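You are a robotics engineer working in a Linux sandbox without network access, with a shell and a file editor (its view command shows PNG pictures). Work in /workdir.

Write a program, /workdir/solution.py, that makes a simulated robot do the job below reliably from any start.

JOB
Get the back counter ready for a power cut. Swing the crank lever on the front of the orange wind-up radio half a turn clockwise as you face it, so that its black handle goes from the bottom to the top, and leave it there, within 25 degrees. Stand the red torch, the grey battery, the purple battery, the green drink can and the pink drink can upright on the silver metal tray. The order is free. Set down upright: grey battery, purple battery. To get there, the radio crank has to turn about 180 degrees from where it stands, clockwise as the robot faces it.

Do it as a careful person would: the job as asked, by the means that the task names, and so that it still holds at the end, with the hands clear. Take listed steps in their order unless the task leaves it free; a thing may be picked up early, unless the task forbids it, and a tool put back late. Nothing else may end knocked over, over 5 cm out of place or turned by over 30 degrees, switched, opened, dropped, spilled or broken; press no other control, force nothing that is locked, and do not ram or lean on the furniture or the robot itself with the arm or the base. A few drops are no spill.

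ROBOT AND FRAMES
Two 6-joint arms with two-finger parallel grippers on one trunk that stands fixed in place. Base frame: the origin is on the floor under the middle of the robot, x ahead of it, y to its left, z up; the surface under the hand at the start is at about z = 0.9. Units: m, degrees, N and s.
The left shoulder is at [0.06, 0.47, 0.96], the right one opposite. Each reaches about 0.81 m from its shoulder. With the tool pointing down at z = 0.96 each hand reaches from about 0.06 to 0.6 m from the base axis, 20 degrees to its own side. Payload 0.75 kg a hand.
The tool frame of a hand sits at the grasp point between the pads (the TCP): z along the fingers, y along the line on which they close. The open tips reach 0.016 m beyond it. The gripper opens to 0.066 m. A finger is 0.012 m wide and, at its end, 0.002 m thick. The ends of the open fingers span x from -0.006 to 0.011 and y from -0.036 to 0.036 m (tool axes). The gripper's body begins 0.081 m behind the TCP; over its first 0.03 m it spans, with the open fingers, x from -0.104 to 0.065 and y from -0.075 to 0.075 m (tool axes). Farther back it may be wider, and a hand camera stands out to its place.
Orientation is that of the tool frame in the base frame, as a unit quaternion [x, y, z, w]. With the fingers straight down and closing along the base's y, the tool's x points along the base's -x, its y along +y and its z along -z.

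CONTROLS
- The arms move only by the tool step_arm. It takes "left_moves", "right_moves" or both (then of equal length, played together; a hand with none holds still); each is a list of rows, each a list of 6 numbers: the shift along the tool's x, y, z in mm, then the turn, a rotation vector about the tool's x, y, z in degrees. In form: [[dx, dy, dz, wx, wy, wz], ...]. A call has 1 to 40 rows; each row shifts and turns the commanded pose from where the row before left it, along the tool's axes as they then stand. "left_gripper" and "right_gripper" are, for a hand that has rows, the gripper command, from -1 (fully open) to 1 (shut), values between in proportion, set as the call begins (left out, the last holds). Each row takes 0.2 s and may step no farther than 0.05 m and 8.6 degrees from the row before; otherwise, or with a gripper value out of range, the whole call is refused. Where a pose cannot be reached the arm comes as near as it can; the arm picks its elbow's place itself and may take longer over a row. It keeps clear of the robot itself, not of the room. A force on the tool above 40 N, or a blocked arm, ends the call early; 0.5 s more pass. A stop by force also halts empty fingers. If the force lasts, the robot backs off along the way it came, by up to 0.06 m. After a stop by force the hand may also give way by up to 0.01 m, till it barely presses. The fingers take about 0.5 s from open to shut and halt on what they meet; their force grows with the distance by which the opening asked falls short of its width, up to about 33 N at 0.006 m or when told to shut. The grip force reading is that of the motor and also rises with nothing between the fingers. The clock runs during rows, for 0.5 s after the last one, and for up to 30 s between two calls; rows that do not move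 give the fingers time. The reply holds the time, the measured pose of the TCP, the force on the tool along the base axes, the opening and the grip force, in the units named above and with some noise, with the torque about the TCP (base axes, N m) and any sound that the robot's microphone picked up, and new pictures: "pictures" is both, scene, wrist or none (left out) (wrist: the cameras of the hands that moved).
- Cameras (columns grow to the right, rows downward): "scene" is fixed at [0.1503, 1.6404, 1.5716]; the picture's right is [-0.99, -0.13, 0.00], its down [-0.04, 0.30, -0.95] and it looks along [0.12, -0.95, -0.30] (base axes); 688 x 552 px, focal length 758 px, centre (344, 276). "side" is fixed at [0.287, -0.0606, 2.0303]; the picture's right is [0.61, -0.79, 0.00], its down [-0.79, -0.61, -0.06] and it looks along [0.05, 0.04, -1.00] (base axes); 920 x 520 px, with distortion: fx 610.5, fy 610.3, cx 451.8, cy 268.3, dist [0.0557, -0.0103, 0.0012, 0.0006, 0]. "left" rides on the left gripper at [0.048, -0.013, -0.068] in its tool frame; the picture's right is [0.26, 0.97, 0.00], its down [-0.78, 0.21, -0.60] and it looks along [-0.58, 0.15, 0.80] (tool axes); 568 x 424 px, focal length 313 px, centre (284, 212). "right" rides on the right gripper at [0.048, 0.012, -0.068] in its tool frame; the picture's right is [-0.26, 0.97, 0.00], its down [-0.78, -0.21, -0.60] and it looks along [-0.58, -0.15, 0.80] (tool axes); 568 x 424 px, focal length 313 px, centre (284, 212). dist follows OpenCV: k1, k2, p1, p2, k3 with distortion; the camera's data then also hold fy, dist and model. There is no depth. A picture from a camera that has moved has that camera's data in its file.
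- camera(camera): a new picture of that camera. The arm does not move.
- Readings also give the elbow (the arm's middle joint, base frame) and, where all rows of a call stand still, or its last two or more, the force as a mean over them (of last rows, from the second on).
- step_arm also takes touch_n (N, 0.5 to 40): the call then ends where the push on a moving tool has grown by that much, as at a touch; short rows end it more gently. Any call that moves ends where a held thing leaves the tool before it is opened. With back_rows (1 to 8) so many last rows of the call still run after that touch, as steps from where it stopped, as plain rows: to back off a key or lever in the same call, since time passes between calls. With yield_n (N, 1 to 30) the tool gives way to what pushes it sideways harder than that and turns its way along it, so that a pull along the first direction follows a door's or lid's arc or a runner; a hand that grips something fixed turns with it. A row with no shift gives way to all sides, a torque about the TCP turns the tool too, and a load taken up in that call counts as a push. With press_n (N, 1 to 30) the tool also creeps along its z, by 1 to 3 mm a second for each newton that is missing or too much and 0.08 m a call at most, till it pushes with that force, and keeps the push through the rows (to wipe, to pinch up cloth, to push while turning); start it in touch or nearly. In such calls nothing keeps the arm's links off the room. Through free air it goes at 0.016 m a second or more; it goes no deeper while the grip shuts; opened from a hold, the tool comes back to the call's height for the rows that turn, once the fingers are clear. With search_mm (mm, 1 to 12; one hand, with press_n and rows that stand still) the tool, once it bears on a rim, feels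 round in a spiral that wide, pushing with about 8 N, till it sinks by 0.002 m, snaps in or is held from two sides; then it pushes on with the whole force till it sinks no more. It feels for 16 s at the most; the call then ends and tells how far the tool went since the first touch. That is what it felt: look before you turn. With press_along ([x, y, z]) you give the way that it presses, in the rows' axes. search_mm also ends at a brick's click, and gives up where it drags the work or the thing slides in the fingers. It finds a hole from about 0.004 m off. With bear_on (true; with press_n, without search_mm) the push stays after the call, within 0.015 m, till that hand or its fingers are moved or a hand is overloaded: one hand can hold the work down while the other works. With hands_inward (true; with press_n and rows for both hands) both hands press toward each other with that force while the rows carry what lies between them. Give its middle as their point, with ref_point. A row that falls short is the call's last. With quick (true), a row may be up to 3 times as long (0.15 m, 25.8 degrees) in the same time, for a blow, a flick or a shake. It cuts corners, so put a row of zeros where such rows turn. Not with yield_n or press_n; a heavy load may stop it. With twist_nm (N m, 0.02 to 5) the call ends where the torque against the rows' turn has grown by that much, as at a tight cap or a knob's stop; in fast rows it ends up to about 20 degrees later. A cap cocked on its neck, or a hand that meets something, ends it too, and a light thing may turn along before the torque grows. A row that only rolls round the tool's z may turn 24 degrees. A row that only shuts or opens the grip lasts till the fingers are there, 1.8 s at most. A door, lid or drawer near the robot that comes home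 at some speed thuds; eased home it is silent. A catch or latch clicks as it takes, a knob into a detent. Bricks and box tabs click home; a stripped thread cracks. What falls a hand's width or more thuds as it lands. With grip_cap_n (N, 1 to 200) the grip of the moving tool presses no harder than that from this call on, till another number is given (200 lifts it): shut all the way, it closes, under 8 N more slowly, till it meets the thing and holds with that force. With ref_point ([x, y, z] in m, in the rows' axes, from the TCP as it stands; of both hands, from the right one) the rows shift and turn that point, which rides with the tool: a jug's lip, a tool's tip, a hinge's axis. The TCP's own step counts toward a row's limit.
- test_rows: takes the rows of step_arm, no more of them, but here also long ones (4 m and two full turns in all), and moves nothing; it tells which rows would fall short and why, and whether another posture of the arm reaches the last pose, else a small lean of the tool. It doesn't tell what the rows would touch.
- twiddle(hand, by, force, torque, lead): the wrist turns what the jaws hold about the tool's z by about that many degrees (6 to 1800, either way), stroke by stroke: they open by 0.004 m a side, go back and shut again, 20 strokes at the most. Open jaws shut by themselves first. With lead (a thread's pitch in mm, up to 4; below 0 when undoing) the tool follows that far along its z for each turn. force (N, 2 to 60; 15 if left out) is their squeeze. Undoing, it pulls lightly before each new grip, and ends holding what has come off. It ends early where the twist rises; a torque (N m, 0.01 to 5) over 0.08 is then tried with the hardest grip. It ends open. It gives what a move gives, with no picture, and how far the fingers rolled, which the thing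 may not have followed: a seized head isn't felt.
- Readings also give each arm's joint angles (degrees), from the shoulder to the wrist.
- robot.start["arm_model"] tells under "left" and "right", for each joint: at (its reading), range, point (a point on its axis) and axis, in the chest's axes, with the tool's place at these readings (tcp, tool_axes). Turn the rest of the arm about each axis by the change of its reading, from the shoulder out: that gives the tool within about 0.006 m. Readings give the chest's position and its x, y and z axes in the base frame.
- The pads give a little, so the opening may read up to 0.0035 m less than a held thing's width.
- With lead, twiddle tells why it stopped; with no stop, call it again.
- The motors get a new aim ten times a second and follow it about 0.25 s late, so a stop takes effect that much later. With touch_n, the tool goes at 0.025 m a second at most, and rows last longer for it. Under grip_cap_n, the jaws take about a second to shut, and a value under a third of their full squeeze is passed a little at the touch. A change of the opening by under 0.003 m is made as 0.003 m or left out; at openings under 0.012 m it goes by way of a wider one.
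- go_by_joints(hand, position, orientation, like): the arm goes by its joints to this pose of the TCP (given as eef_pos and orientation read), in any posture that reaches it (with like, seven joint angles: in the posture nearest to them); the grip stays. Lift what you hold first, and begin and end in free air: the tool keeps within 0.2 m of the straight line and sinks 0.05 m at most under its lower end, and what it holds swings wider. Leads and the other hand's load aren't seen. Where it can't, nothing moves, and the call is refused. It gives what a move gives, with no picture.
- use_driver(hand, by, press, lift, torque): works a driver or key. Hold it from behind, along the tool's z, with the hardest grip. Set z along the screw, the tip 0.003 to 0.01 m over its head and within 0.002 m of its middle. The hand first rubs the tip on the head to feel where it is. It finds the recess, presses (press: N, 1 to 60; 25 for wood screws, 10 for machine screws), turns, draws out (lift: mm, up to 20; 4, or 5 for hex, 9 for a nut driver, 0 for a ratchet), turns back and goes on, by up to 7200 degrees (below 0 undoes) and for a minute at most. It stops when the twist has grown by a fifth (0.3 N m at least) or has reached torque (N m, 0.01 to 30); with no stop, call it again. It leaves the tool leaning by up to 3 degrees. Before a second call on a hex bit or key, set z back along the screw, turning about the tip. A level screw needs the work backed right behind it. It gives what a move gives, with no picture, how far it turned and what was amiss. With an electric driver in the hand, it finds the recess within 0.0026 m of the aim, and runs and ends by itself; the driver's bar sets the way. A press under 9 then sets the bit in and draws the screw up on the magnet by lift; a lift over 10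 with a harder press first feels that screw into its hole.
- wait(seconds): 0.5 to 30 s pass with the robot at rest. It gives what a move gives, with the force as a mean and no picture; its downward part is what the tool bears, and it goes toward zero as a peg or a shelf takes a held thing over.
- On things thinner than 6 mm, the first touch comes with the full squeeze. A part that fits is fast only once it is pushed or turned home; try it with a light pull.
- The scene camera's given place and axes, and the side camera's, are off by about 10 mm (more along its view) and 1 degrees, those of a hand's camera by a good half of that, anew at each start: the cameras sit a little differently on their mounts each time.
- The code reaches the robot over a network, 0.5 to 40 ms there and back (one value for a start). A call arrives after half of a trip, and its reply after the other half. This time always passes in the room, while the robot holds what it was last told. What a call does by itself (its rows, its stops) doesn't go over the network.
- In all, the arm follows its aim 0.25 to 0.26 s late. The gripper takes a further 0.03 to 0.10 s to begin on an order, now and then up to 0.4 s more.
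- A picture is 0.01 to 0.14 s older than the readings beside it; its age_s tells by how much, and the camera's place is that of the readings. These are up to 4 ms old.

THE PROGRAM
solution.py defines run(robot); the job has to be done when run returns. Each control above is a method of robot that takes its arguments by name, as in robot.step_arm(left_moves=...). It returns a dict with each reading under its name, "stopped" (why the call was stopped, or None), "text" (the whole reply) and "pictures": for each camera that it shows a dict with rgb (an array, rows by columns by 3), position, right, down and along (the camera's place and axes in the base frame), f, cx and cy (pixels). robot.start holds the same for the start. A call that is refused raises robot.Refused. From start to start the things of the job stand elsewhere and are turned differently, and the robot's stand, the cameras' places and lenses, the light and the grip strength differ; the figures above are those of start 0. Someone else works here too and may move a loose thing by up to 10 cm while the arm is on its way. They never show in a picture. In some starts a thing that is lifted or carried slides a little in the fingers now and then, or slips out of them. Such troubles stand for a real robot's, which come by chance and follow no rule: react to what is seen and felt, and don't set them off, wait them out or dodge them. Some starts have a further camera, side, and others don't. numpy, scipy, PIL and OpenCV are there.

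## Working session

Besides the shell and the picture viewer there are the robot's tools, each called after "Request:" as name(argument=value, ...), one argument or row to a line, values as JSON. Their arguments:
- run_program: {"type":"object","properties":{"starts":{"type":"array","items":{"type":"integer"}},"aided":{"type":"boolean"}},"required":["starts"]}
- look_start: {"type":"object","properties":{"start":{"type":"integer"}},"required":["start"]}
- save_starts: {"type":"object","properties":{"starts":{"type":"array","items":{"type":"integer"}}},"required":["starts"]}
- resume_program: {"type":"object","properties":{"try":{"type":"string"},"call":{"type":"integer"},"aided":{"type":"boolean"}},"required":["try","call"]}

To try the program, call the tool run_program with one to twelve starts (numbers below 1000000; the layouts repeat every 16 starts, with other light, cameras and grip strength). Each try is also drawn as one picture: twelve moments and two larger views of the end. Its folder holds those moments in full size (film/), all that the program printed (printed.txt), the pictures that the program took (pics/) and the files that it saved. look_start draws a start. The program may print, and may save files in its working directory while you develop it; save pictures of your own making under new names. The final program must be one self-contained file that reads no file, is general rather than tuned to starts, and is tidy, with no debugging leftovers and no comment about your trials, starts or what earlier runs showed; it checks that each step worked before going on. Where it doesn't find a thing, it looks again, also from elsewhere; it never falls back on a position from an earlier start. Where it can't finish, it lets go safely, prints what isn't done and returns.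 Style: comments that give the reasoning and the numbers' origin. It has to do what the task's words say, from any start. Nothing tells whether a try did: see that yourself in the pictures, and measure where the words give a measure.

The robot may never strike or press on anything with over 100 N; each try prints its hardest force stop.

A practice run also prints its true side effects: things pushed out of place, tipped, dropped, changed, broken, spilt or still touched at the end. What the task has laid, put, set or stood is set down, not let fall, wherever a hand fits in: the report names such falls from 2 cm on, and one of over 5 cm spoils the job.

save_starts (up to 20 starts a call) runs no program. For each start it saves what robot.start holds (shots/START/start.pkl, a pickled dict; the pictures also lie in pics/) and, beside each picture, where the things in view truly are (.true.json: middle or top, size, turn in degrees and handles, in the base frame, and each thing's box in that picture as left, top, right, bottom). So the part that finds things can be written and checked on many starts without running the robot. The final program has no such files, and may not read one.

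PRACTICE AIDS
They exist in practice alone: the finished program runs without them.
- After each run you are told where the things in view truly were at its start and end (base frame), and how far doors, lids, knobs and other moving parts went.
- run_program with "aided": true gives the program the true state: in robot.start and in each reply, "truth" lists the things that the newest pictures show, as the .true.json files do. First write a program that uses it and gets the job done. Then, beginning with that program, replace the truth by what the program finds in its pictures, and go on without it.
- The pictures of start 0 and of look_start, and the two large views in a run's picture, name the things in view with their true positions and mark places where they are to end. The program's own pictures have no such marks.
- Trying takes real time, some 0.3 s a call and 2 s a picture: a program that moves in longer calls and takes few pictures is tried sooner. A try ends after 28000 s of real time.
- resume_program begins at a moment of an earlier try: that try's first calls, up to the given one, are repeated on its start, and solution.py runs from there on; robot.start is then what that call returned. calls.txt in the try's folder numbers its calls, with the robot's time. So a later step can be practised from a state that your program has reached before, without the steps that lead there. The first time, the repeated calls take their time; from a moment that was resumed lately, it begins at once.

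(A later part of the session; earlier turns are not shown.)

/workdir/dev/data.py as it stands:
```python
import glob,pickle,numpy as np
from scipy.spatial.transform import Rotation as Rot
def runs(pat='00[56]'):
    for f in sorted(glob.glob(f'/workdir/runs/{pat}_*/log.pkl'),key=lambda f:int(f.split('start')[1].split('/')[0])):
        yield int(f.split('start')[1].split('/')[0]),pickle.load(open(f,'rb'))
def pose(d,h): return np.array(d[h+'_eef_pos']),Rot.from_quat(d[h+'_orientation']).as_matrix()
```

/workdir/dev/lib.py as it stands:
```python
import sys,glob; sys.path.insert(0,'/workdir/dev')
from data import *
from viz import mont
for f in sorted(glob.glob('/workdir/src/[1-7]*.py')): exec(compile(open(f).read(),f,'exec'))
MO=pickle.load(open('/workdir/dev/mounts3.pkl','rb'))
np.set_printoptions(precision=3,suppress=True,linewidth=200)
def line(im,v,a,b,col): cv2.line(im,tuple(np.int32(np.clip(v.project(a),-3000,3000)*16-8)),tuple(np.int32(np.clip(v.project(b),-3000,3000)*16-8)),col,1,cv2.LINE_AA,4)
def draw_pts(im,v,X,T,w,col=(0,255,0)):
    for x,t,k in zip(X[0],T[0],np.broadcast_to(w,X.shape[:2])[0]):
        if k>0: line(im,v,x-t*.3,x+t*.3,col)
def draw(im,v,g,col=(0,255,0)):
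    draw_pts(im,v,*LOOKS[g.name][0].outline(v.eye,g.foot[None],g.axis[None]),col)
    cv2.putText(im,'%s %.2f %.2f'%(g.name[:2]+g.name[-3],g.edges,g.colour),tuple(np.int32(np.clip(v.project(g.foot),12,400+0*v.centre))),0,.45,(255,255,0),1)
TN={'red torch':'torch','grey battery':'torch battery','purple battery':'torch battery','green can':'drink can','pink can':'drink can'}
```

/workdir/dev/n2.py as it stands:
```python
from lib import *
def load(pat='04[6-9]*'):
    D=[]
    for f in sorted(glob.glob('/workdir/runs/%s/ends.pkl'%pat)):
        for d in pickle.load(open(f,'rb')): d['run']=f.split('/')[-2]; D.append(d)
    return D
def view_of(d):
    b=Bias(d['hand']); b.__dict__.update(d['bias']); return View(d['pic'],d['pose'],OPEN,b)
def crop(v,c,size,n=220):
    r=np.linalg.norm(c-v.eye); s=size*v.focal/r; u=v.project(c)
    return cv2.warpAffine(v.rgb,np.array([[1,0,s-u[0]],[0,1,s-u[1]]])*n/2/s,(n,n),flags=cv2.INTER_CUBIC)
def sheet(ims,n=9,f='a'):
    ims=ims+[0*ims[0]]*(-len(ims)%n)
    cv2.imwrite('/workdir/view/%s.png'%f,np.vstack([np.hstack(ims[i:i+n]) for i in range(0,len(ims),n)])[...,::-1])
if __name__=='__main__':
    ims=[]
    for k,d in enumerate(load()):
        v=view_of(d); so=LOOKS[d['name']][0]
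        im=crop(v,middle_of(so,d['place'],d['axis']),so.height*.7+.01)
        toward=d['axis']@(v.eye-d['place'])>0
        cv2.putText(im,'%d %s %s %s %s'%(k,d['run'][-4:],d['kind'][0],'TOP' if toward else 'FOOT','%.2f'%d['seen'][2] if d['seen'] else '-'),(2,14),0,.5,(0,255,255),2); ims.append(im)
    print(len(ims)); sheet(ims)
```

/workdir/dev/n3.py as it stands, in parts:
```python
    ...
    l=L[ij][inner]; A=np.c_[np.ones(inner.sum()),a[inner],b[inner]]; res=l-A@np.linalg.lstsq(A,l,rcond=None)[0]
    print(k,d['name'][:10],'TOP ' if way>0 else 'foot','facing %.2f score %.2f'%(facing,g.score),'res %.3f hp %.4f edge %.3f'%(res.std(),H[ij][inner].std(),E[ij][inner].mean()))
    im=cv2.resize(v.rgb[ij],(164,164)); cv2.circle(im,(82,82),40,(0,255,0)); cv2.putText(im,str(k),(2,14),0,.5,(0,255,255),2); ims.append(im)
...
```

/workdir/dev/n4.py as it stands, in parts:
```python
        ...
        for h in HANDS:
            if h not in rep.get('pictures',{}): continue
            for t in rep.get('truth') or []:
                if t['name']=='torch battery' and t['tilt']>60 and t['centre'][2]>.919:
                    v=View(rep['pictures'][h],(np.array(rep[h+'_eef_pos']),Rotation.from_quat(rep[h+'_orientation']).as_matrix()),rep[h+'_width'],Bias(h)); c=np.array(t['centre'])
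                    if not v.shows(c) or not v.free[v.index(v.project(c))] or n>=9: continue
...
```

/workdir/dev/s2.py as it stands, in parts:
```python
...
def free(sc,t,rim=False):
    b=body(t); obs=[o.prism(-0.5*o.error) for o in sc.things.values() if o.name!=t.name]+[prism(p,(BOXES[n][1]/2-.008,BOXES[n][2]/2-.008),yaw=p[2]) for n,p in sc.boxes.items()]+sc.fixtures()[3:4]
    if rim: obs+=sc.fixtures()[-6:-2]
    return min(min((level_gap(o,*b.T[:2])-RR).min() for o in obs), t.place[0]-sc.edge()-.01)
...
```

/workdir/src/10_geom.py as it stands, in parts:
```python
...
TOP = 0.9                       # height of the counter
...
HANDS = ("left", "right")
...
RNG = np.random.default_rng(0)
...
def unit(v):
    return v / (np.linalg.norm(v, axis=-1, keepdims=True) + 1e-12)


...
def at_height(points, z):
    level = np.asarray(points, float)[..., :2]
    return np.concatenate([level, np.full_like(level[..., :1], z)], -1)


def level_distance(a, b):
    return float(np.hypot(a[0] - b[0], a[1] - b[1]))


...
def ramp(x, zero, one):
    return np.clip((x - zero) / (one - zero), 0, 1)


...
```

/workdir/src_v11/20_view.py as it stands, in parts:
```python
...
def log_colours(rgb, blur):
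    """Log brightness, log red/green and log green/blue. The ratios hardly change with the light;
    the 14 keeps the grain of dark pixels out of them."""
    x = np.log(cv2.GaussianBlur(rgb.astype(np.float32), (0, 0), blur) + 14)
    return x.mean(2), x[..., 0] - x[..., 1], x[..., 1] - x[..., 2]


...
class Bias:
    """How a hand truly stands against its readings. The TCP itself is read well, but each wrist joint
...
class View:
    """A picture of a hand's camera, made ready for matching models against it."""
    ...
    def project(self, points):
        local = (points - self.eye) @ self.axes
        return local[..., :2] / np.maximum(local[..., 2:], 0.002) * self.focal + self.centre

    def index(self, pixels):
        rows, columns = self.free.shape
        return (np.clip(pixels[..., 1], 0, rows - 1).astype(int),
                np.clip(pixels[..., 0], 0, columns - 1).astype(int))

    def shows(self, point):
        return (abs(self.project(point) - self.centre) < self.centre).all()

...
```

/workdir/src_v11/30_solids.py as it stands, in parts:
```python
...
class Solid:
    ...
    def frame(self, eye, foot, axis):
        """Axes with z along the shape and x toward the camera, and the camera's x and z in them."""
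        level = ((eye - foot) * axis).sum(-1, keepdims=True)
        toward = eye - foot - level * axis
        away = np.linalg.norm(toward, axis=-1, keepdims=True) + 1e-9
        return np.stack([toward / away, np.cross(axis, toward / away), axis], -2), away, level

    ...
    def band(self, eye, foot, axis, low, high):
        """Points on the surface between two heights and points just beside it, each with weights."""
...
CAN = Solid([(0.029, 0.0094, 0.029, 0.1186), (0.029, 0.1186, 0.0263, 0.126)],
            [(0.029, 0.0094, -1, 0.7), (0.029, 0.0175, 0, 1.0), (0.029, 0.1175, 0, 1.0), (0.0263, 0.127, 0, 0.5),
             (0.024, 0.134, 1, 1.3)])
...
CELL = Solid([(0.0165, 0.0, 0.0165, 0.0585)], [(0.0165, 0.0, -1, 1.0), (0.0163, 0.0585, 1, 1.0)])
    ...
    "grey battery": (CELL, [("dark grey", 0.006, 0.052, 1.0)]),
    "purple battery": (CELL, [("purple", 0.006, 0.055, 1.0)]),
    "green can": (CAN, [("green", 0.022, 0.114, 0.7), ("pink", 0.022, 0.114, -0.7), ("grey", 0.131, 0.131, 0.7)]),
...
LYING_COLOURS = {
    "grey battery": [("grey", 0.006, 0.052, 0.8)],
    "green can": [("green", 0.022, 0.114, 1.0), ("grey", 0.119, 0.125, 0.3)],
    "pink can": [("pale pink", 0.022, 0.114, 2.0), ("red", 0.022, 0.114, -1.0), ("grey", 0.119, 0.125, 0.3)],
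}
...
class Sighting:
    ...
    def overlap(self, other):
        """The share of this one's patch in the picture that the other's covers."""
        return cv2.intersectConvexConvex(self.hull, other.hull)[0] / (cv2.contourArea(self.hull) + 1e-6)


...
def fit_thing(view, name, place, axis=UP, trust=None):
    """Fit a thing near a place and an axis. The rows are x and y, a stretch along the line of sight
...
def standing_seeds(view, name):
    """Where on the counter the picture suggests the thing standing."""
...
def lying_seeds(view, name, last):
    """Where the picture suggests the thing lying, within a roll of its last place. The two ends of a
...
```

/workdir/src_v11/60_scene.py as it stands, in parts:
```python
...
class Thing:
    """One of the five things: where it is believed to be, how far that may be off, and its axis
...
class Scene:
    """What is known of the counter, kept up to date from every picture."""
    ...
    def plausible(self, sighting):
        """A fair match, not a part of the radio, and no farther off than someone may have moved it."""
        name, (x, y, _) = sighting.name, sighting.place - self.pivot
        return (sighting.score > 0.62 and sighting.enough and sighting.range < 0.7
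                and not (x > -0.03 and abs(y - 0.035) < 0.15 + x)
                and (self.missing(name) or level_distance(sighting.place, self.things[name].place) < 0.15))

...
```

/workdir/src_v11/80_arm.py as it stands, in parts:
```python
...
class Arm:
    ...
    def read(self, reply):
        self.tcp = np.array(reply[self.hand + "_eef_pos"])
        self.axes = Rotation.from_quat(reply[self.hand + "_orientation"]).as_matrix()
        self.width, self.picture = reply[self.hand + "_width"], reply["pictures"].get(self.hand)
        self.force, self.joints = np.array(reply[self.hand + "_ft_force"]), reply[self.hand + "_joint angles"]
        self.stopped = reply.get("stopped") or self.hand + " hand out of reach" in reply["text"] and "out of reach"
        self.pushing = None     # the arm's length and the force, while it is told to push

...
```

View /workdir/view/a.png

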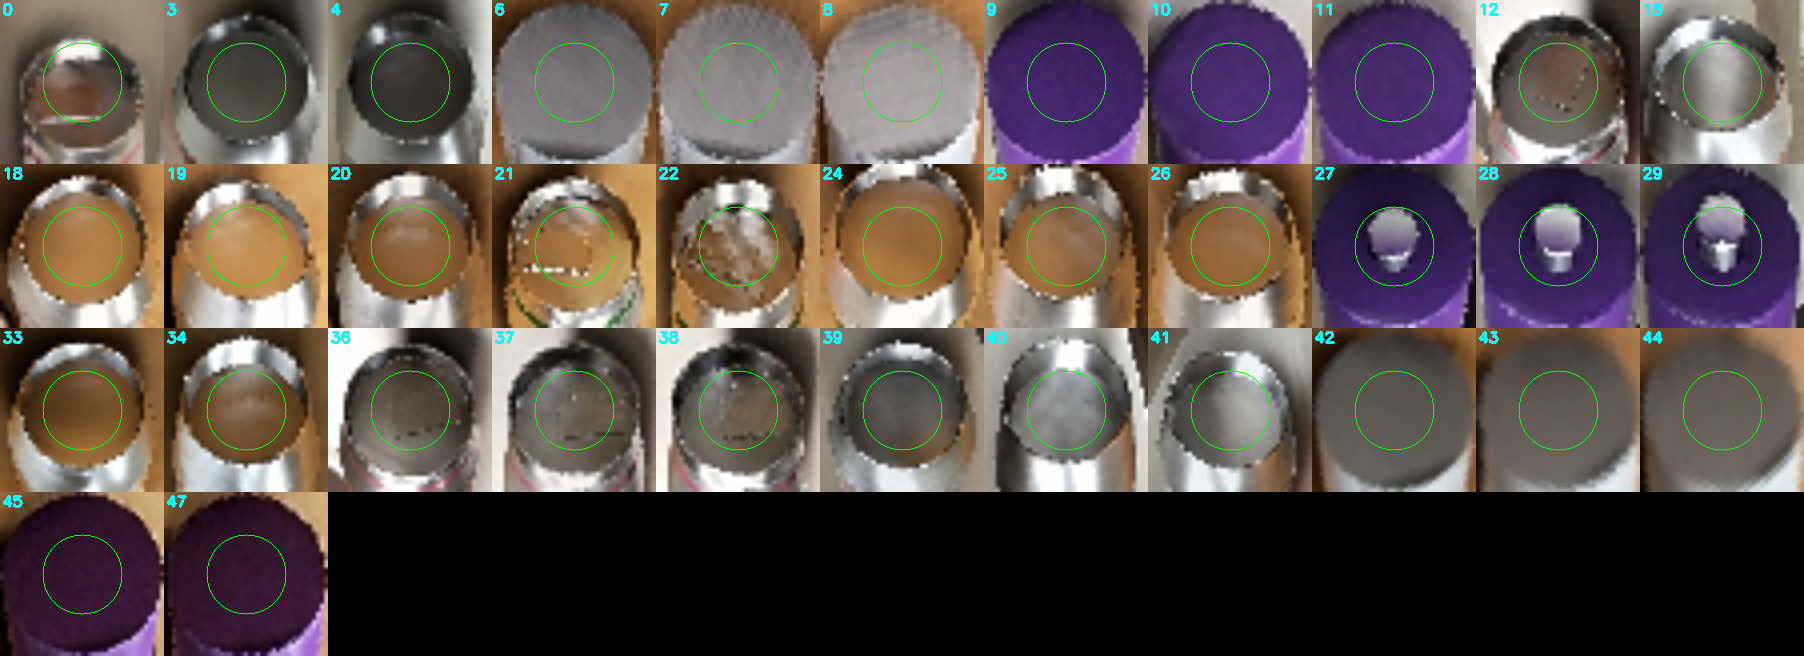

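View /workdir/view/b.png

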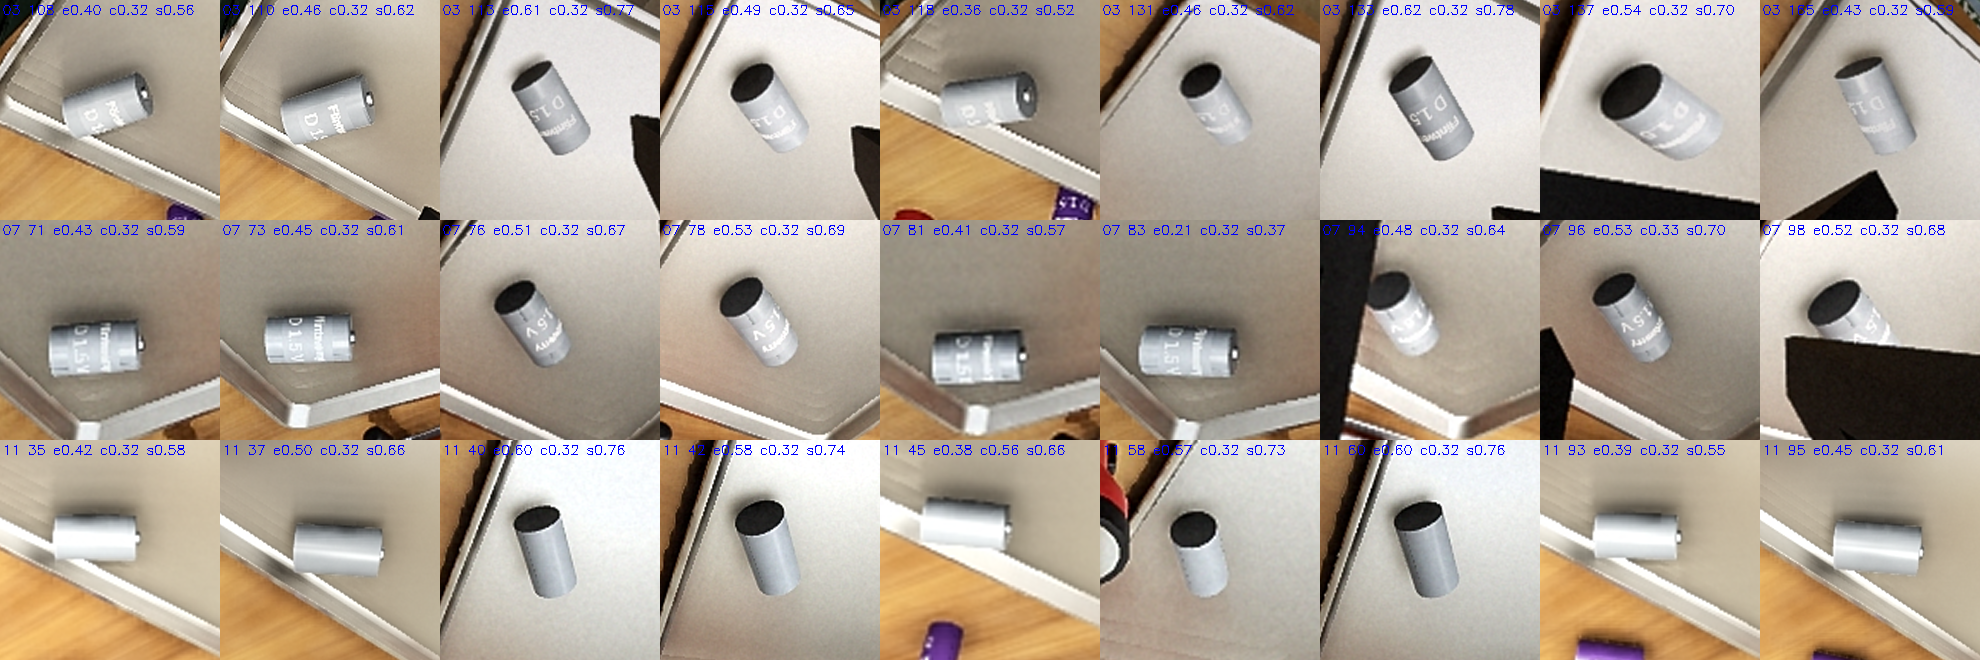

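```bash
cd /workdir/dev && cat > n5.py <<'E'
from n2 import *
ims=[]
for k,d in enumerate(load()):
    if 'can' not in d['name']: continue
    v=view_of(d); so=CAN; out=[]
    for flip in (1,-1):
        g=fit_thing(v,d['name'],d['place'],flip*d['axis'],d['error']+.005)
        mid=g.foot+g.axis*so.height/2; way=np.sign(g.axis@(v.eye-mid)); ax=way*g.axis; foot=mid-ax*so.height/2
        facing=unit(v.eye-foot-ax*so.height)@ax
        fr=so.frame(v.eye,foot,ax)[0]
        z,a=np.mgrid[0.108:0.14:0.0005,-0.9:0.9:0.03]
        r=np.interp(z,[.1186,.126,.134],[.029,.0263,.024])
        ij=v.index(v.project(foot+np.dstack([r*np.cos(a),r*np.sin(a),z])@fr))
        L,rg,gb=log_colours(v.rgb,.8); c=(rg-gb if 'pink' in d['name'] else .35*gb-rg)[ij]; p=np.median(c,1)
        bump=(p-np.maximum(np.minimum.accumulate(p),np.minimum.accumulate(p[::-1])[::-1]))
        sel=(z[:,0]>.121)&(z[:,0]<.133)
        out.append('score %.2f bump %.3f at %.4f'%(g.score,bump[sel].max(),z[sel,0][bump[sel].argmax()]))
        if flip==1: top=way>0
        im=cv2.resize(v.rgb[ij],(150,160)); cv2.putText(im,'%d%s'%(k,'T' if top else 'f'),(2,14),0,.5,(0,255,255),2); ims.append(im)
    print(k,d['name'][:10],'TOP ' if top else 'foot','facing %.2f'%facing,*out)
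sheet(ims,12)
E
python n5.py
```

```text
0 pink can TOP  facing 0.30 score 0.65 bump 0.418 at 0.1270 score 0.54 bump 0.098 at 0.1290
1 pink can TOP  facing 0.24 score 0.80 bump 0.329 at 0.1290 score 0.98 bump 0.111 at 0.1240
2 pink can TOP  facing 0.14 score 1.03 bump 0.419 at 0.1290 score 0.96 bump 0.402 at 0.1270
3 pink can foot facing 0.72 score 0.51 bump 0.024 at 0.1230 score 0.47 bump 0.023 at 0.1230
4 pink can foot facing 0.63 score 0.51 bump 0.027 at 0.1225 score 0.56 bump 0.027 at 0.1235
5 pink can foot facing 0.35 score 0.82 bump 0.089 at 0.1215 score 0.97 bump 0.087 at 0.1225
12 pink can TOP  facing 0.68 score 1.04 bump 0.529 at 0.1280 score 0.91 bump 0.376 at 0.1300
13 pink can TOP  facing 0.45 score 1.15 bump 0.553 at 0.1275 score 1.06 bump 0.122 at 0.1235
14 pink can TOP  facing 0.20 score 1.09 bump 0.563 at 0.1270 score 1.14 bump 0.035 at 0.1220
15 pink can foot facing 0.54 score 0.88 bump 0.077 at 0.1240 score 1.00 bump 0.078 at 0.1245
16 pink can foot facing 0.16 score 1.00 bump 0.069 at 0.1235 score 1.00 bump 0.073 at 0.1255
17 pink can foot facing 0.01 score 0.99 bump 0.024 at 0.1245 score 1.08 bump 0.092 at 0.1245
18 pink can foot facing 0.75 score 0.60 bump 0.053 at 0.1225 score 0.59 bump 0.018 at 0.1225
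19 pink can foot facing 0.55 score 0.73 bump 0.078 at 0.1230 score 0.79 bump 0.069 at 0.1230
20 pink can foot facing 0.58 score 0.60 bump 0.086 at 0.1235 score 0.67 bump 0.085 at 0.1235
21 green can TOP  facing 0.52 score 0.77 bump 0.568 at 0.1275 score 0.56 bump 0.070 at 0.1280
22 green can TOP  facing 0.37 score 0.77 bump 0.476 at 0.1275 score 0.69 bump 0.447 at 0.1285
23 green can TOP  facing 0.18 score 0.81 bump 0.501 at 0.1270 score 0.80 bump 0.522 at 0.1280
24 green can foot facing 0.74 score 0.64 bump 0.008 at 0.1225 score 0.64 bump 0.009 at 0.1235
25 green can foot facing 0.49 score 0.73 bump 0.010 at 0.1240 score 0.70 bump 0.012 at 0.1245
26 green can foot facing 0.54 score 0.68 bump 0.009 at 0.1235 score 0.67 bump 0.005 at 0.1215
33 pink can foot facing 0.69 score 0.54 bump 0.059 at 0.1230 score 0.60 bump 0.024 at 0.1325
34 pink can foot facing 0.51 score 0.74 bump 0.079 at 0.1235 score 0.79 bump 0.077 at 0.1240
35 pink can foot facing 0.35 score 0.81 bump 0.096 at 0.1240 score 0.87 bump 0.082 at 0.1240
36 pink can TOP  facing 0.78 score 1.37 bump 0.376 at 0.1275 score 1.39 bump 0.166 at 0.1325
37 pink can TOP  facing 0.54 score 1.09 bump 0.368 at 0.1275 score 0.96 bump 0.409 at 0.1290
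38 pink can TOP  facing 0.51 score 1.23 bump 0.458 at 0.1270 score 1.14 bump 0.473 at 0.1290
39 pink can foot facing 0.76 score 1.15 bump 0.043 at 0.1225 score 1.17 bump 0.040 at 0.1240
40 pink can foot facing 0.41 score 1.48 bump 0.091 at 0.1235 score 1.41 bump 0.086 at 0.1245
41 pink can foot facing 0.54 score 1.20 bump 0.039 at 0.1230 score 1.08 bump 0.059 at 0.1235
```

View /workdir/view/a.png

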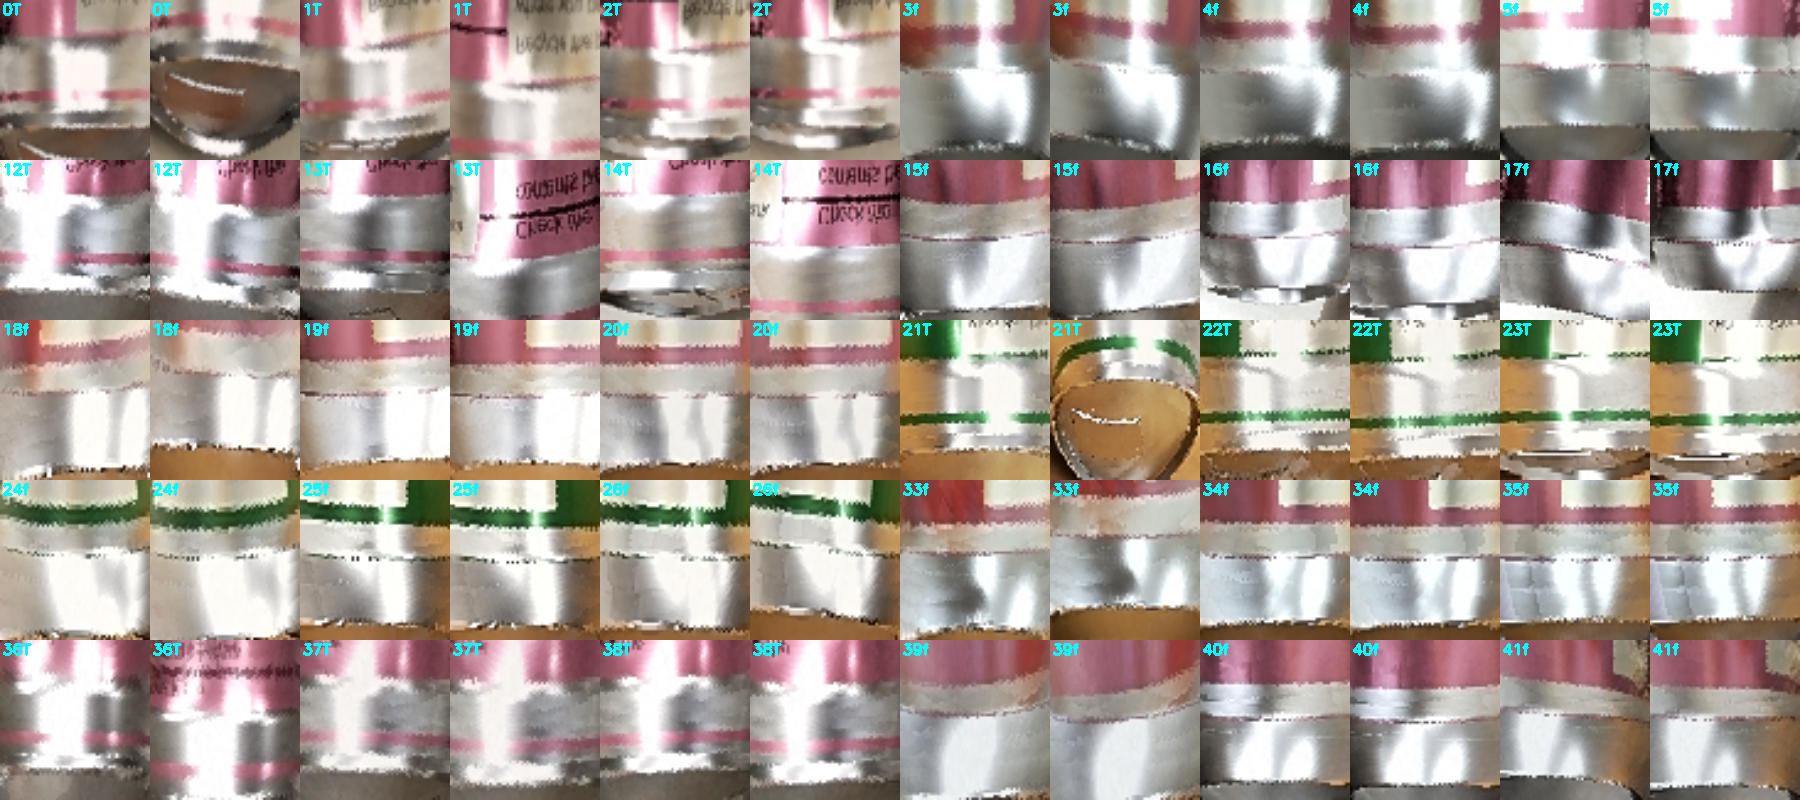

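```bash
cd /workdir/dev && cat > n6.py <<'E'
"views with a lying grey battery (truth) -> grey.pkl"
from n2 import *
out=[]
for f in sorted(glob.glob('/workdir/runs/0[234][3-9]*/log.pkl')):
    run=f.split('/')[-2]; L=pickle.load(open(f,'rb')); n=0
    if not isinstance(L[0],tuple): continue
    for i,(name,kw,rep) in enumerate(L):
        for h in HANDS:
            if h not in rep.get('pictures',{}) or rep[h+'_width']<.045: continue
            for t in rep.get('truth') or []:
                if t['name']=='torch battery' and t['tilt']>75 and t['centre'][2]<.925:
                    pose=(np.array(rep[h+'_eef_pos']),Rotation.from_quat(rep[h+'_orientation']).as_matrix())
                    v=View(rep['pictures'][h],pose,rep[h+'_width'],Bias(h)); c=np.array(t['centre'])
                    if not v.shows(c) or not v.free[v.index(v.project(c))] or np.linalg.norm(c-v.eye)>.45: continue
                    a=np.radians(t['yaw']+90); ax=np.array([np.cos(a),np.sin(a),0])
                    if fit_thing(v,'purple battery',c,ax).colour>.2: continue
                    g=max((fit_thing(v,'grey battery',c+np.r_[RNG.normal(0,.008,2),0],ax) for _ in range(3)),key=lambda g:g.edges)
                    if g.edges<.3 or g.seen<.8: continue
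                    n+=1; out.append(dict(run=run,i=i,hand=h,pic=v.picture,pose=pose,width=rep[h+'_width'],c=c,foot=g.foot,axis=g.axis,place=g.place))
    if n: print(run,n,flush=True)
pickle.dump(out,open('grey.pkl','wb'))
E
time python n6.py; cat > n7.py <<'E'
from n2 import *
for d in pickle.load(open('grey.pkl','rb')):
    v=View(d['pic'],d['pose'],d['width'],Bias(d['hand'])); X=np.dstack(log_colours(v.rgb,1.2))
    (a,_),(b,_)=CELL.band(v.eye,d['foot'][None],d['axis'][None],.006,.052)
    a,b=(X[v.index(v.project(p[0]))] for p in (a,b)); G=np.median(X[v.colours['grey']>.5],0)
    print(d['run'][-4:],d['i'],d['hand'][0],'tray' if d['c'][2]>.919 else 'wood','%.2f'%np.linalg.norm(d['c']-v.eye),'in',np.median(a,0).round(2),'out',np.median(b,0).round(2),'allgrey',G.round(2))
E
python n7.py | awk 'NR%2'
```

```text
023_start45 5
036_start153 7
046_start1001 10
046_start1003 6
046_start1006 1
046_start1007 7
046_start1008 5
046_start1011 10
rt45 99 r wood 0.31 in [ 5.34 -0.02 -0.02] out [4.77 0.3  0.46] allgrey [5.44 0.01 0.02]
rt45 103 r wood 0.24 in [ 5.28 -0.02 -0.03] out [4.74 0.29 0.44] allgrey [5.37 0.01 0.03]
rt45 141 r wood 0.37 in [ 5.29 -0.02 -0.02] out [4.87 0.25 0.38] allgrey [5.38 0.01 0.02]
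t153 72 r wood 0.37 in [ 5.29  0.   -0.02] out [3.94 0.37 0.43] allgrey [5.39 0.03 0.04]
t153 116 r wood 0.31 in [ 5.37 -0.   -0.01] out [4.03 0.36 0.45] allgrey [5.5  0.02 0.03]
t153 152 r wood 0.17 in [ 5.42 -0.   -0.01] out [5.1  0.27 0.42] allgrey [4.36 0.02 0.  ]
1001 42 r wood 0.36 in [ 5.25 -0.02 -0.04] out [4.23 0.37 0.45] allgrey [5.39 0.02 0.03]
1001 46 r wood 0.18 in [ 5.35 -0.02 -0.03] out [4.84 0.34 0.49] allgrey [5.49 0.01 0.02]
1001 50 r wood 0.21 in [ 5.36 -0.02 -0.03] out [4.85 0.33 0.48] allgrey [5.53 0.01 0.03]
1001 113 r wood 0.36 in [ 5.22 -0.02 -0.04] out [4.3  0.37 0.47] allgrey [5.38 0.02 0.03]
1001 121 r wood 0.27 in [ 5.2  -0.01 -0.03] out [4.59 0.36 0.52] allgrey [5.43 0.03 0.04]
1003 108 l tray 0.45 in [ 5.38 -0.01 -0.  ] out [4.92 0.06 0.1 ] allgrey [4.73 0.01 0.05]
1003 113 r tray 0.36 in [ 5.2  -0.01 -0.02] out [5.48 0.01 0.01] allgrey [5.14 0.03 0.05]
1003 133 r tray 0.35 in [ 5.16 -0.01 -0.02] out [5.51 0.02 0.01] allgrey [5.3  0.03 0.04]
1006 149 r tray 0.43 in [5.   0.01 0.03] out [5.06 0.01 0.02] allgrey [ 5.2  -0.02  0.02]
1007 76 r tray 0.41 in [ 5.2  -0.01 -0.02] out [5.04 0.06 0.08] allgrey [5.28 0.03 0.05]
1007 96 r tray 0.42 in [ 5.2  -0.01 -0.02] out [4.88 0.1  0.1 ] allgrey [5.22 0.03 0.05]
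1007 154 l tray 0.30 in [4.5  0.65 0.02] out [4.19 0.66 0.08] allgrey [5.21 0.01 0.04]
1008 90 r wood 0.36 in [ 5.17 -0.02 -0.02] out [4.19 0.36 0.44] allgrey [5.17 0.   0.05]
1008 94 r wood 0.18 in [ 5.29 -0.02 -0.01] out [4.64 0.34 0.51] allgrey [ 5.48 -0.    0.04]
1008 98 r wood 0.23 in [ 5.27 -0.03 -0.02] out [3.88 0.42 0.44] allgrey [5.34 0.   0.03]
1011 37 l tray 0.33 in [ 5.3  -0.01 -0.  ] out [5.02 0.06 0.12] allgrey [5.32 0.03 0.07]
1011 42 r tray 0.35 in [ 5.34 -0.03 -0.03] out [5.31 0.02 0.06] allgrey [5.38 0.   0.03]
1011 93 l tray 0.44 in [ 5.43 -0.01 -0.  ] out [5.02 0.06 0.12] allgrey [5.26 0.03 0.06]
1011 100 r tray 0.37 in [ 5.29 -0.03 -0.02] out [5.44 0.   0.02] allgrey [ 5.44 -0.    0.02]
1011 138 l tray 0.34 in [ 5.5  -0.02 -0.  ] out [5.1  0.04 0.09] allgrey [5.46 0.02 0.05]
real	0m51.690s
user	0m50.972s
sys	0m0.840s
```

```bash
cd /workdir/dev && cat > n8.py <<'E'
from n2 import *
import lib, json
mode=sys.argv[1]; cm=colour_maps
def maps(rgb):
    m=cm(rgb); light,rg,gb=log_colours(rgb,1.2); g=m['grey']; w=rg+gb
    w=w-(w*g).sum()/(g.sum()+1e-6)
    if mode[0]=='g': m['cool grey']=g*ramp(w,-.04,-.08)
    if mode[0]=='h': m['cool grey']=g*ramp(w,-.04,-.08)*ramp(light,5.56,5.48)
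    return m
lib.colour_maps=maps
lib.LYING_COLOURS['grey battery']={'0':[("grey",.006,.052,.8)],'1':[("cool grey",.006,.052,.5),("grey",.006,.052,.4)],'2':[("cool grey",.006,.052,.7),("grey",.006,.052,.2)]}[mode[1]]
P=[d for d in pickle.load(open('grey.pkl','rb')) if (d['run'][-4:],d['i']) not in (('1006',149),('1007',154))]
def top(v,last):
    return [g for g in (fit_thing(v,'grey battery',*s) for s in lying_seeds(v,'grey battery',last)) if g.enough and g.range<.7]
T={}; F=[]
for d in P:
    v=View(d['pic'],d['pose'],d['width'],Bias(d['hand'])); G=top(v,Thing('grey battery',at_height(d['c'],TOP),.03))
    ok=[g for g in G if level_distance(g.place,d['place'])<.02]; g=max(ok,key=lambda g:g.score,default=None)
    T.setdefault(d['run'][-4:]+('tray' if d['c'][2]>.919 else 'wood'),[]).append('%.2f/%.2f'%(g.score,g.edges) if g else '-')
    F+=[(g.score,g.edges,crop(v,g.foot+g.axis*.03,.07)) for g in G if level_distance(g.place,d['place'])>.04]
for k,x in T.items(): print(k,*x)
n=0
for run in ('046_start1000','046_start1004','046_start1006','042_start1001','042_start1005','042_start1009','042_start1010','043_start1002'):
    L=pickle.load(open('/workdir/runs/%s/log.pkl'%run,'rb'))
    S=[(h,rep) for name,kw,rep in L[5:] for h in HANDS if h in rep.get('pictures',{}) and 1.08<rep[h+'_eef_pos'][2]<1.22]
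    for h,rep in S[::max(1,len(S)//10)][:10]:
        v=View(rep['pictures'][h],(np.array(rep[h+'_eef_pos']),Rotation.from_quat(rep[h+'_orientation']).as_matrix()),rep[h+'_width'],Bias(h)); n+=1
        F+=[(g.score,g.edges,crop(v,g.foot+g.axis*.03,.07)) for g in top(v,Thing('grey battery',at_height(v.tcp+.3*v.axes[:,2],TOP),.03))]
F.sort(key=lambda x:-x[0]); print(mode,'false',n,*['%.2f/%.2f'%f[:2] for f in F[:18]])
sheet([f[2] for f in F[:18]],9,'f'+mode)
E
(python n8.py g0 > a.txt; python n8.py g1 >> a.txt) & (python n8.py h1 > b.txt; python n8.py h2 >> b.txt); wait; cat a.txt b.txt
```

```text
rt45wood 1.06/0.66 1.00/0.60 1.15/0.75 1.03/0.63 1.03/0.63
t153wood 0.96/0.56 0.99/0.59 1.01/0.61 1.01/0.61 1.01/0.61 1.16/0.76 1.14/0.74
1001wood 0.97/0.57 1.00/0.61 1.09/0.69 1.09/0.69 1.10/0.70 1.09/0.69 1.00/0.60 1.01/0.61 1.09/0.69 1.07/0.67
1003tray - - 0.52/0.35 - - -
1007tray - - - 0.70/0.53 - -
1008wood 1.06/0.66 1.06/0.66 1.18/0.78 1.10/0.70 1.03/0.63
1011tray - - - - - - - - - -
g0 false 80 1.03/0.69 0.93/0.65 0.92/0.64 0.92/0.52 0.91/0.51 0.91/0.51 0.90/0.50 0.89/0.49 0.88/0.60 0.87/0.47 0.87/0.59 0.86/0.47 0.85/0.57 0.85/0.49 0.85/0.49 0.85/0.57 0.84/0.55 0.83/0.59
rt45wood 1.06/0.65 1.04/0.59 1.17/0.75 1.08/0.63 1.01/0.63
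t153wood 1.00/0.56 1.00/0.60 1.01/0.61 1.01/0.61 0.99/0.61 1.21/0.76 1.18/0.74
1001wood 0.98/0.58 0.96/0.62 1.09/0.69 1.09/0.69 1.11/0.70 1.10/0.69 1.01/0.60 1.01/0.61 1.10/0.69 1.06/0.67
1003tray 0.65/0.39 0.78/0.45 0.79/0.61 0.79/0.49 0.85/0.62 0.73/0.44
1007tray 0.78/0.45 0.83/0.51 0.85/0.53 0.86/0.53 0.79/0.46 0.90/0.57
1008wood 1.06/0.66 1.03/0.66 1.16/0.76 1.09/0.70 1.01/0.63
1011tray 0.76/0.44 0.80/0.47 0.86/0.60 0.90/0.58 0.90/0.60 0.69/0.38 0.76/0.43 0.77/0.50 0.87/0.60 0.76/0.47
g1 false 80 1.00/0.66 0.95/0.65 0.90/0.46 0.89/0.60 0.89/0.58 0.88/0.59 0.88/0.57 0.88/0.58 0.88/0.56 0.87/0.47 0.87/0.60 0.86/0.50 0.86/0.51 0.85/0.57 0.85/0.55 0.85/0.51 0.84/0.49 0.83/0.54
rt45wood 1.02/0.65 1.04/0.59 1.16/0.75 1.03/0.63 1.00/0.63
t153wood 1.00/0.56 1.00/0.60 0.98/0.61 1.01/0.61 0.93/0.61 1.18/0.77 1.16/0.74
1001wood 0.97/0.57 0.93/0.61 1.09/0.69 1.09/0.69 1.10/0.70 1.10/0.69 1.01/0.60 1.00/0.62 1.09/0.68 1.07/0.67
1003tray 0.66/0.40 0.79/0.46 0.80/0.61 0.78/0.49 0.89/0.63 0.73/0.43
1007tray 0.75/0.42 0.83/0.51 0.84/0.53 0.86/0.53 0.78/0.45 0.88/0.57
1008wood 1.06/0.66 0.99/0.66 1.16/0.77 1.08/0.70 1.00/0.63
1011tray 0.63/0.42 0.80/0.47 0.89/0.59 0.90/0.58 0.90/0.61 0.65/0.40 0.75/0.43 0.77/0.50 0.92/0.60 0.67/0.46
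h1 false 80 1.04/0.69 0.91/0.59 0.90/0.60 0.89/0.48 0.89/0.58 0.89/0.45 0.88/0.57 0.88/0.56 0.88/0.56 0.88/0.58 0.87/0.57 0.87/0.51 0.86/0.59 0.86/0.51 0.85/0.57 0.85/0.51 0.84/0.50 0.84/0.55
rt45wood 0.99/0.65 1.04/0.59 1.15/0.75 1.01/0.63 0.98/0.62
t153wood 0.99/0.56 0.99/0.61 0.96/0.60 0.98/0.61 0.89/0.61 1.16/0.76 1.15/0.73
1001wood 0.95/0.57 0.88/0.61 1.06/0.69 1.07/0.69 1.08/0.70 1.09/0.69 0.98/0.60 0.98/0.62 1.08/0.69 1.04/0.67
1003tray 0.69/0.40 0.84/0.46 0.81/0.61 0.82/0.48 0.92/0.62 0.79/0.44
1007tray 0.83/0.44 0.89/0.51 0.90/0.53 0.92/0.53 0.84/0.45 0.93/0.57
1008wood 1.04/0.66 0.95/0.66 1.13/0.77 1.06/0.70 0.97/0.63
1011tray 0.64/0.42 0.86/0.47 0.95/0.60 0.96/0.58 0.96/0.61 0.68/0.40 0.79/0.44 0.81/0.50 0.98/0.60 0.69/0.47
h2 false 80 1.00/0.67 0.95/0.64 0.93/0.61 0.91/0.59 0.90/0.59 0.90/0.59 0.89/0.49 0.89/0.59 0.88/0.56 0.88/0.45 0.88/0.56 0.87/0.58 0.87/0.54 0.85/0.41 0.85/0.51 0.85/0.52 0.85/0.50 0.85/0.56
```

View /workdir/view/fh2.png

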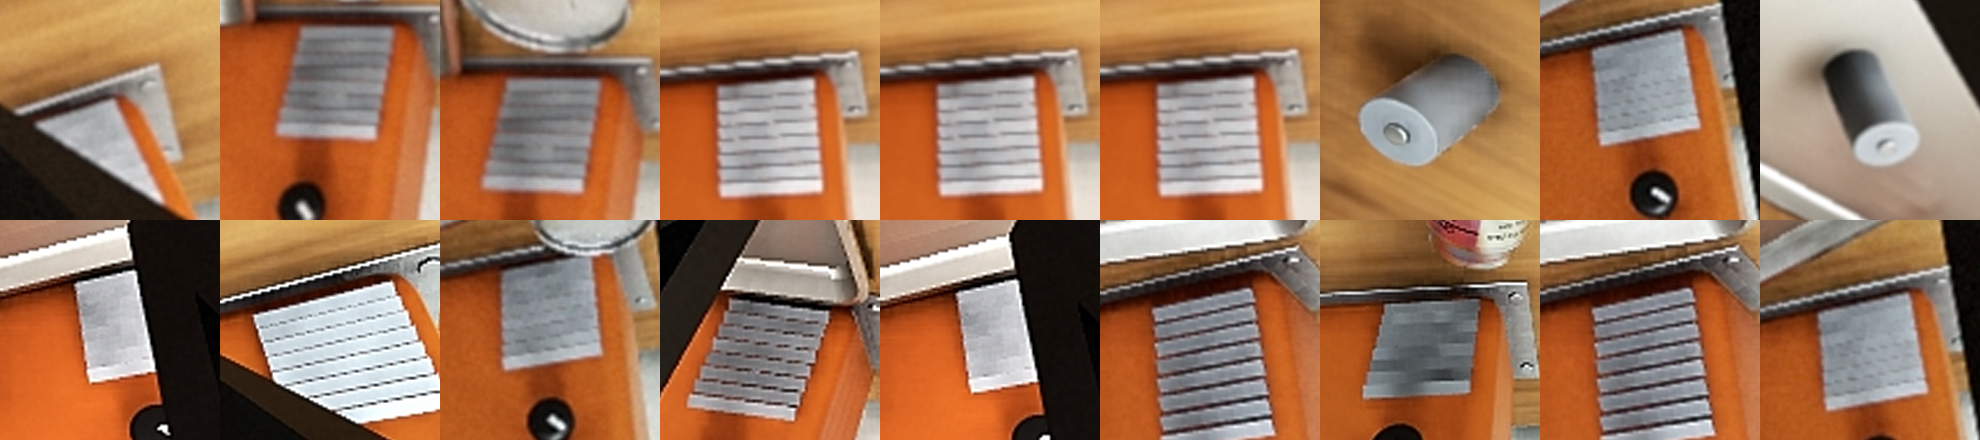

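```bash
cd /workdir/dev && python - <<'E'
s=open('n8.py').read()
s=s[:s.index('def top(')]+'''
PIV={}
def pivot(run):
    if run not in PIV:
        L=pickle.load(open('/workdir/runs/%s/log.pkl'%run,'rb'))
        PIV[run]=next(np.array(t['centre'])+[.023,0,0] for _,_,r in L for t in r.get('truth') or [] if t['name']=='radio crank')
    return PIV[run]
def top(v,last,run):
    sc=Scene(); sc.pivot=pivot(run)
    return [[g for g in (fit_thing(v,'grey battery',*s) for s in S) if sc.plausible(g)] for S in (lying_seeds(v,'grey battery',last),standing_seeds(v,'grey battery'))]
T={}; F=[]; S=[]
for d in P:
    v=View(d['pic'],d['pose'],d['width'],Bias(d['hand'])); G,U=top(v,Thing('grey battery',at_height(d['c'],TOP),.03),d['run'])
    ok=[g for g in G if level_distance(g.place,d['place'])<.02]; g=max(ok,key=lambda g:g.score,default=None)
    u=max([u.score for u in U if level_distance(u.place,d['place'])<.05],default=0)
    T.setdefault(d['run'][-4:]+('tray' if d['c'][2]>.919 else 'wood'),[]).append(('%.2f/%.2f'%(g.score,g.edges) if g else '-')+('(%.2f)'%u if u else ''))
    F+=[(g.score,g.edges,crop(v,g.foot+g.axis*.03,.07)) for g in G if level_distance(g.place,d['place'])>.04]
for k,x in T.items(): print(k,*x)
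n=0
for run in ('046_start1000','046_start1004','046_start1006','042_start1001','042_start1005','042_start1009','042_start1010','043_start1002'):
    L=pickle.load(open('/workdir/runs/%s/log.pkl'%run,'rb'))
    R=[(h,rep) for name,kw,rep in L[5:] for h in HANDS if h in rep.get('pictures',{}) and 1.08<rep[h+'_eef_pos'][2]<1.22]
    for h,rep in R[::max(1,len(R)//14)][:14]:
        v=View(rep['pictures'][h],(np.array(rep[h+'_eef_pos']),Rotation.from_quat(rep[h+'_orientation']).as_matrix()),rep[h+'_width'],Bias(h)); n+=1
        G,U=top(v,Thing('grey battery',at_height(v.tcp+.3*v.axes[:,2],TOP),.03),run); U=[u for u in U if u.clear]
        for u in U[:1]: S.append('%.2f(%.2f)'%(u.score,max([g.score for g in G if g.overlap(u)>.4],default=0)))
        F+=[(g.score,g.edges,crop(v,g.foot+g.axis*.03,.07)) for g in G if not any(g.overlap(u)>.4 for u in U)]
F.sort(key=lambda x:-x[0]); print(mode,'false',n,*['%.2f/%.2f'%f[:2] for f in F[:18]]); print('standing',*S)
sheet([f[2] for f in F[:18]],9,'f'+mode)
'''
open('n9.py','w').write(s)
E
(python n9.py g1 > a.txt) & (python n9.py h2 > b.txt); wait; cat a.txt b.txt
```

```text
rt45wood 1.06/0.65 1.04/0.59 1.18/0.75 1.08/0.63 1.02/0.63
t153wood 0.99/0.56 0.99/0.59(0.64) 1.01/0.61 1.01/0.61 0.99/0.61 1.20/0.76 1.18/0.74
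1001wood 0.97/0.57 0.96/0.61 1.09/0.69(0.67) 1.09/0.69 1.11/0.70(0.66) 1.10/0.69 1.01/0.60 1.02/0.62 1.10/0.69 1.07/0.67(0.78)
1003tray 0.65/0.40 0.78/0.45 0.79/0.61 0.79/0.49 0.85/0.62 0.74/0.44
1007tray 0.78/0.45 0.83/0.51 0.85/0.53 0.86/0.53 0.80/0.47 0.90/0.57
1008wood 1.06/0.66 1.03/0.67 1.16/0.77 1.09/0.71 1.01/0.63
1011tray 0.71/0.41 0.80/0.47 0.87/0.61 0.90/0.58 0.90/0.61 0.70/0.39 0.75/0.44 0.77/0.50(0.65) 0.87/0.60 0.76/0.47
g1 false 112 0.98/0.58 0.95/0.60 0.90/0.49 0.89/0.51 0.89/0.58 0.88/0.58 0.88/0.59 0.88/0.45 0.87/0.48 0.86/0.51 0.83/0.59 0.82/0.51 0.79/0.50 0.79/0.50 0.78/0.42 0.78/0.40 0.78/0.39 0.77/0.43
standing 1.15(0.79) 1.07(0.76) 1.09(0.79) 0.89(0.64) 0.97(0.00) 0.76(0.64) 1.05(0.76) 0.80(0.67) 0.98(0.72) 0.90(0.00) 0.89(0.00) 0.77(0.68) 0.79(0.69) 0.97(0.00) 0.76(0.73) 0.79(0.69) 1.16(0.80) 1.06(0.00) 0.93(0.77) 0.92(0.76) 0.98(0.78) 1.10(0.00) 1.07(0.74) 1.15(0.76) 0.80(0.66) 1.08(0.85) 0.87(0.67)
rt45wood 0.99/0.65 1.04/0.60 1.15/0.74 1.01/0.63 0.98/0.62
t153wood 0.99/0.56 0.99/0.61(0.64) 0.96/0.61 0.98/0.61(0.66) 0.89/0.61 1.15/0.76 1.15/0.74
1001wood 0.95/0.57 0.89/0.61 1.06/0.69(0.63) 1.07/0.69 1.08/0.70(0.66) 1.09/0.69 0.99/0.60 0.97/0.61 1.08/0.69 1.04/0.67(0.78)
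1003tray 0.68/0.39 0.85/0.46 0.81/0.61 0.83/0.49 0.92/0.62 0.78/0.44
1007tray 0.81/0.42 0.89/0.50 0.90/0.53 0.92/0.53 0.85/0.46 0.93/0.57
1008wood 1.04/0.66 0.95/0.65 1.14/0.76 1.05/0.70 0.97/0.63
1011tray 0.64/0.42 0.86/0.47 0.95/0.60 0.96/0.58 0.96/0.61 0.68/0.40 0.80/0.43 0.80/0.50(0.65) 0.98/0.61 0.69/0.47
h2 false 112 0.89/0.49 0.88/0.48 0.87/0.48 0.87/0.45 0.86/0.49 0.85/0.45 0.84/0.58 0.84/0.58 0.83/0.56 0.83/0.51 0.77/0.51 0.76/0.38 0.76/0.37 0.76/0.37 0.75/0.36 0.75/0.49 0.74/0.35 0.74/0.47
standing 1.15(0.77) 1.06(0.73) 1.09(0.77) 0.90(0.67) 0.97(0.00) 0.76(0.70) 1.06(0.74) 0.80(0.63) 0.98(0.69) 0.90(0.62) 0.89(0.63) 0.77(0.74) 0.78(0.75) 0.97(0.00) 0.76(0.79) 0.78(0.76) 1.17(0.77) 1.06(0.00) 0.93(0.75) 0.92(0.73) 0.98(0.76) 1.10(0.00) 1.07(0.70) 0.88(0.00) 1.15(0.74) 0.80(0.73) 1.09(0.89) 0.86(0.67)
```

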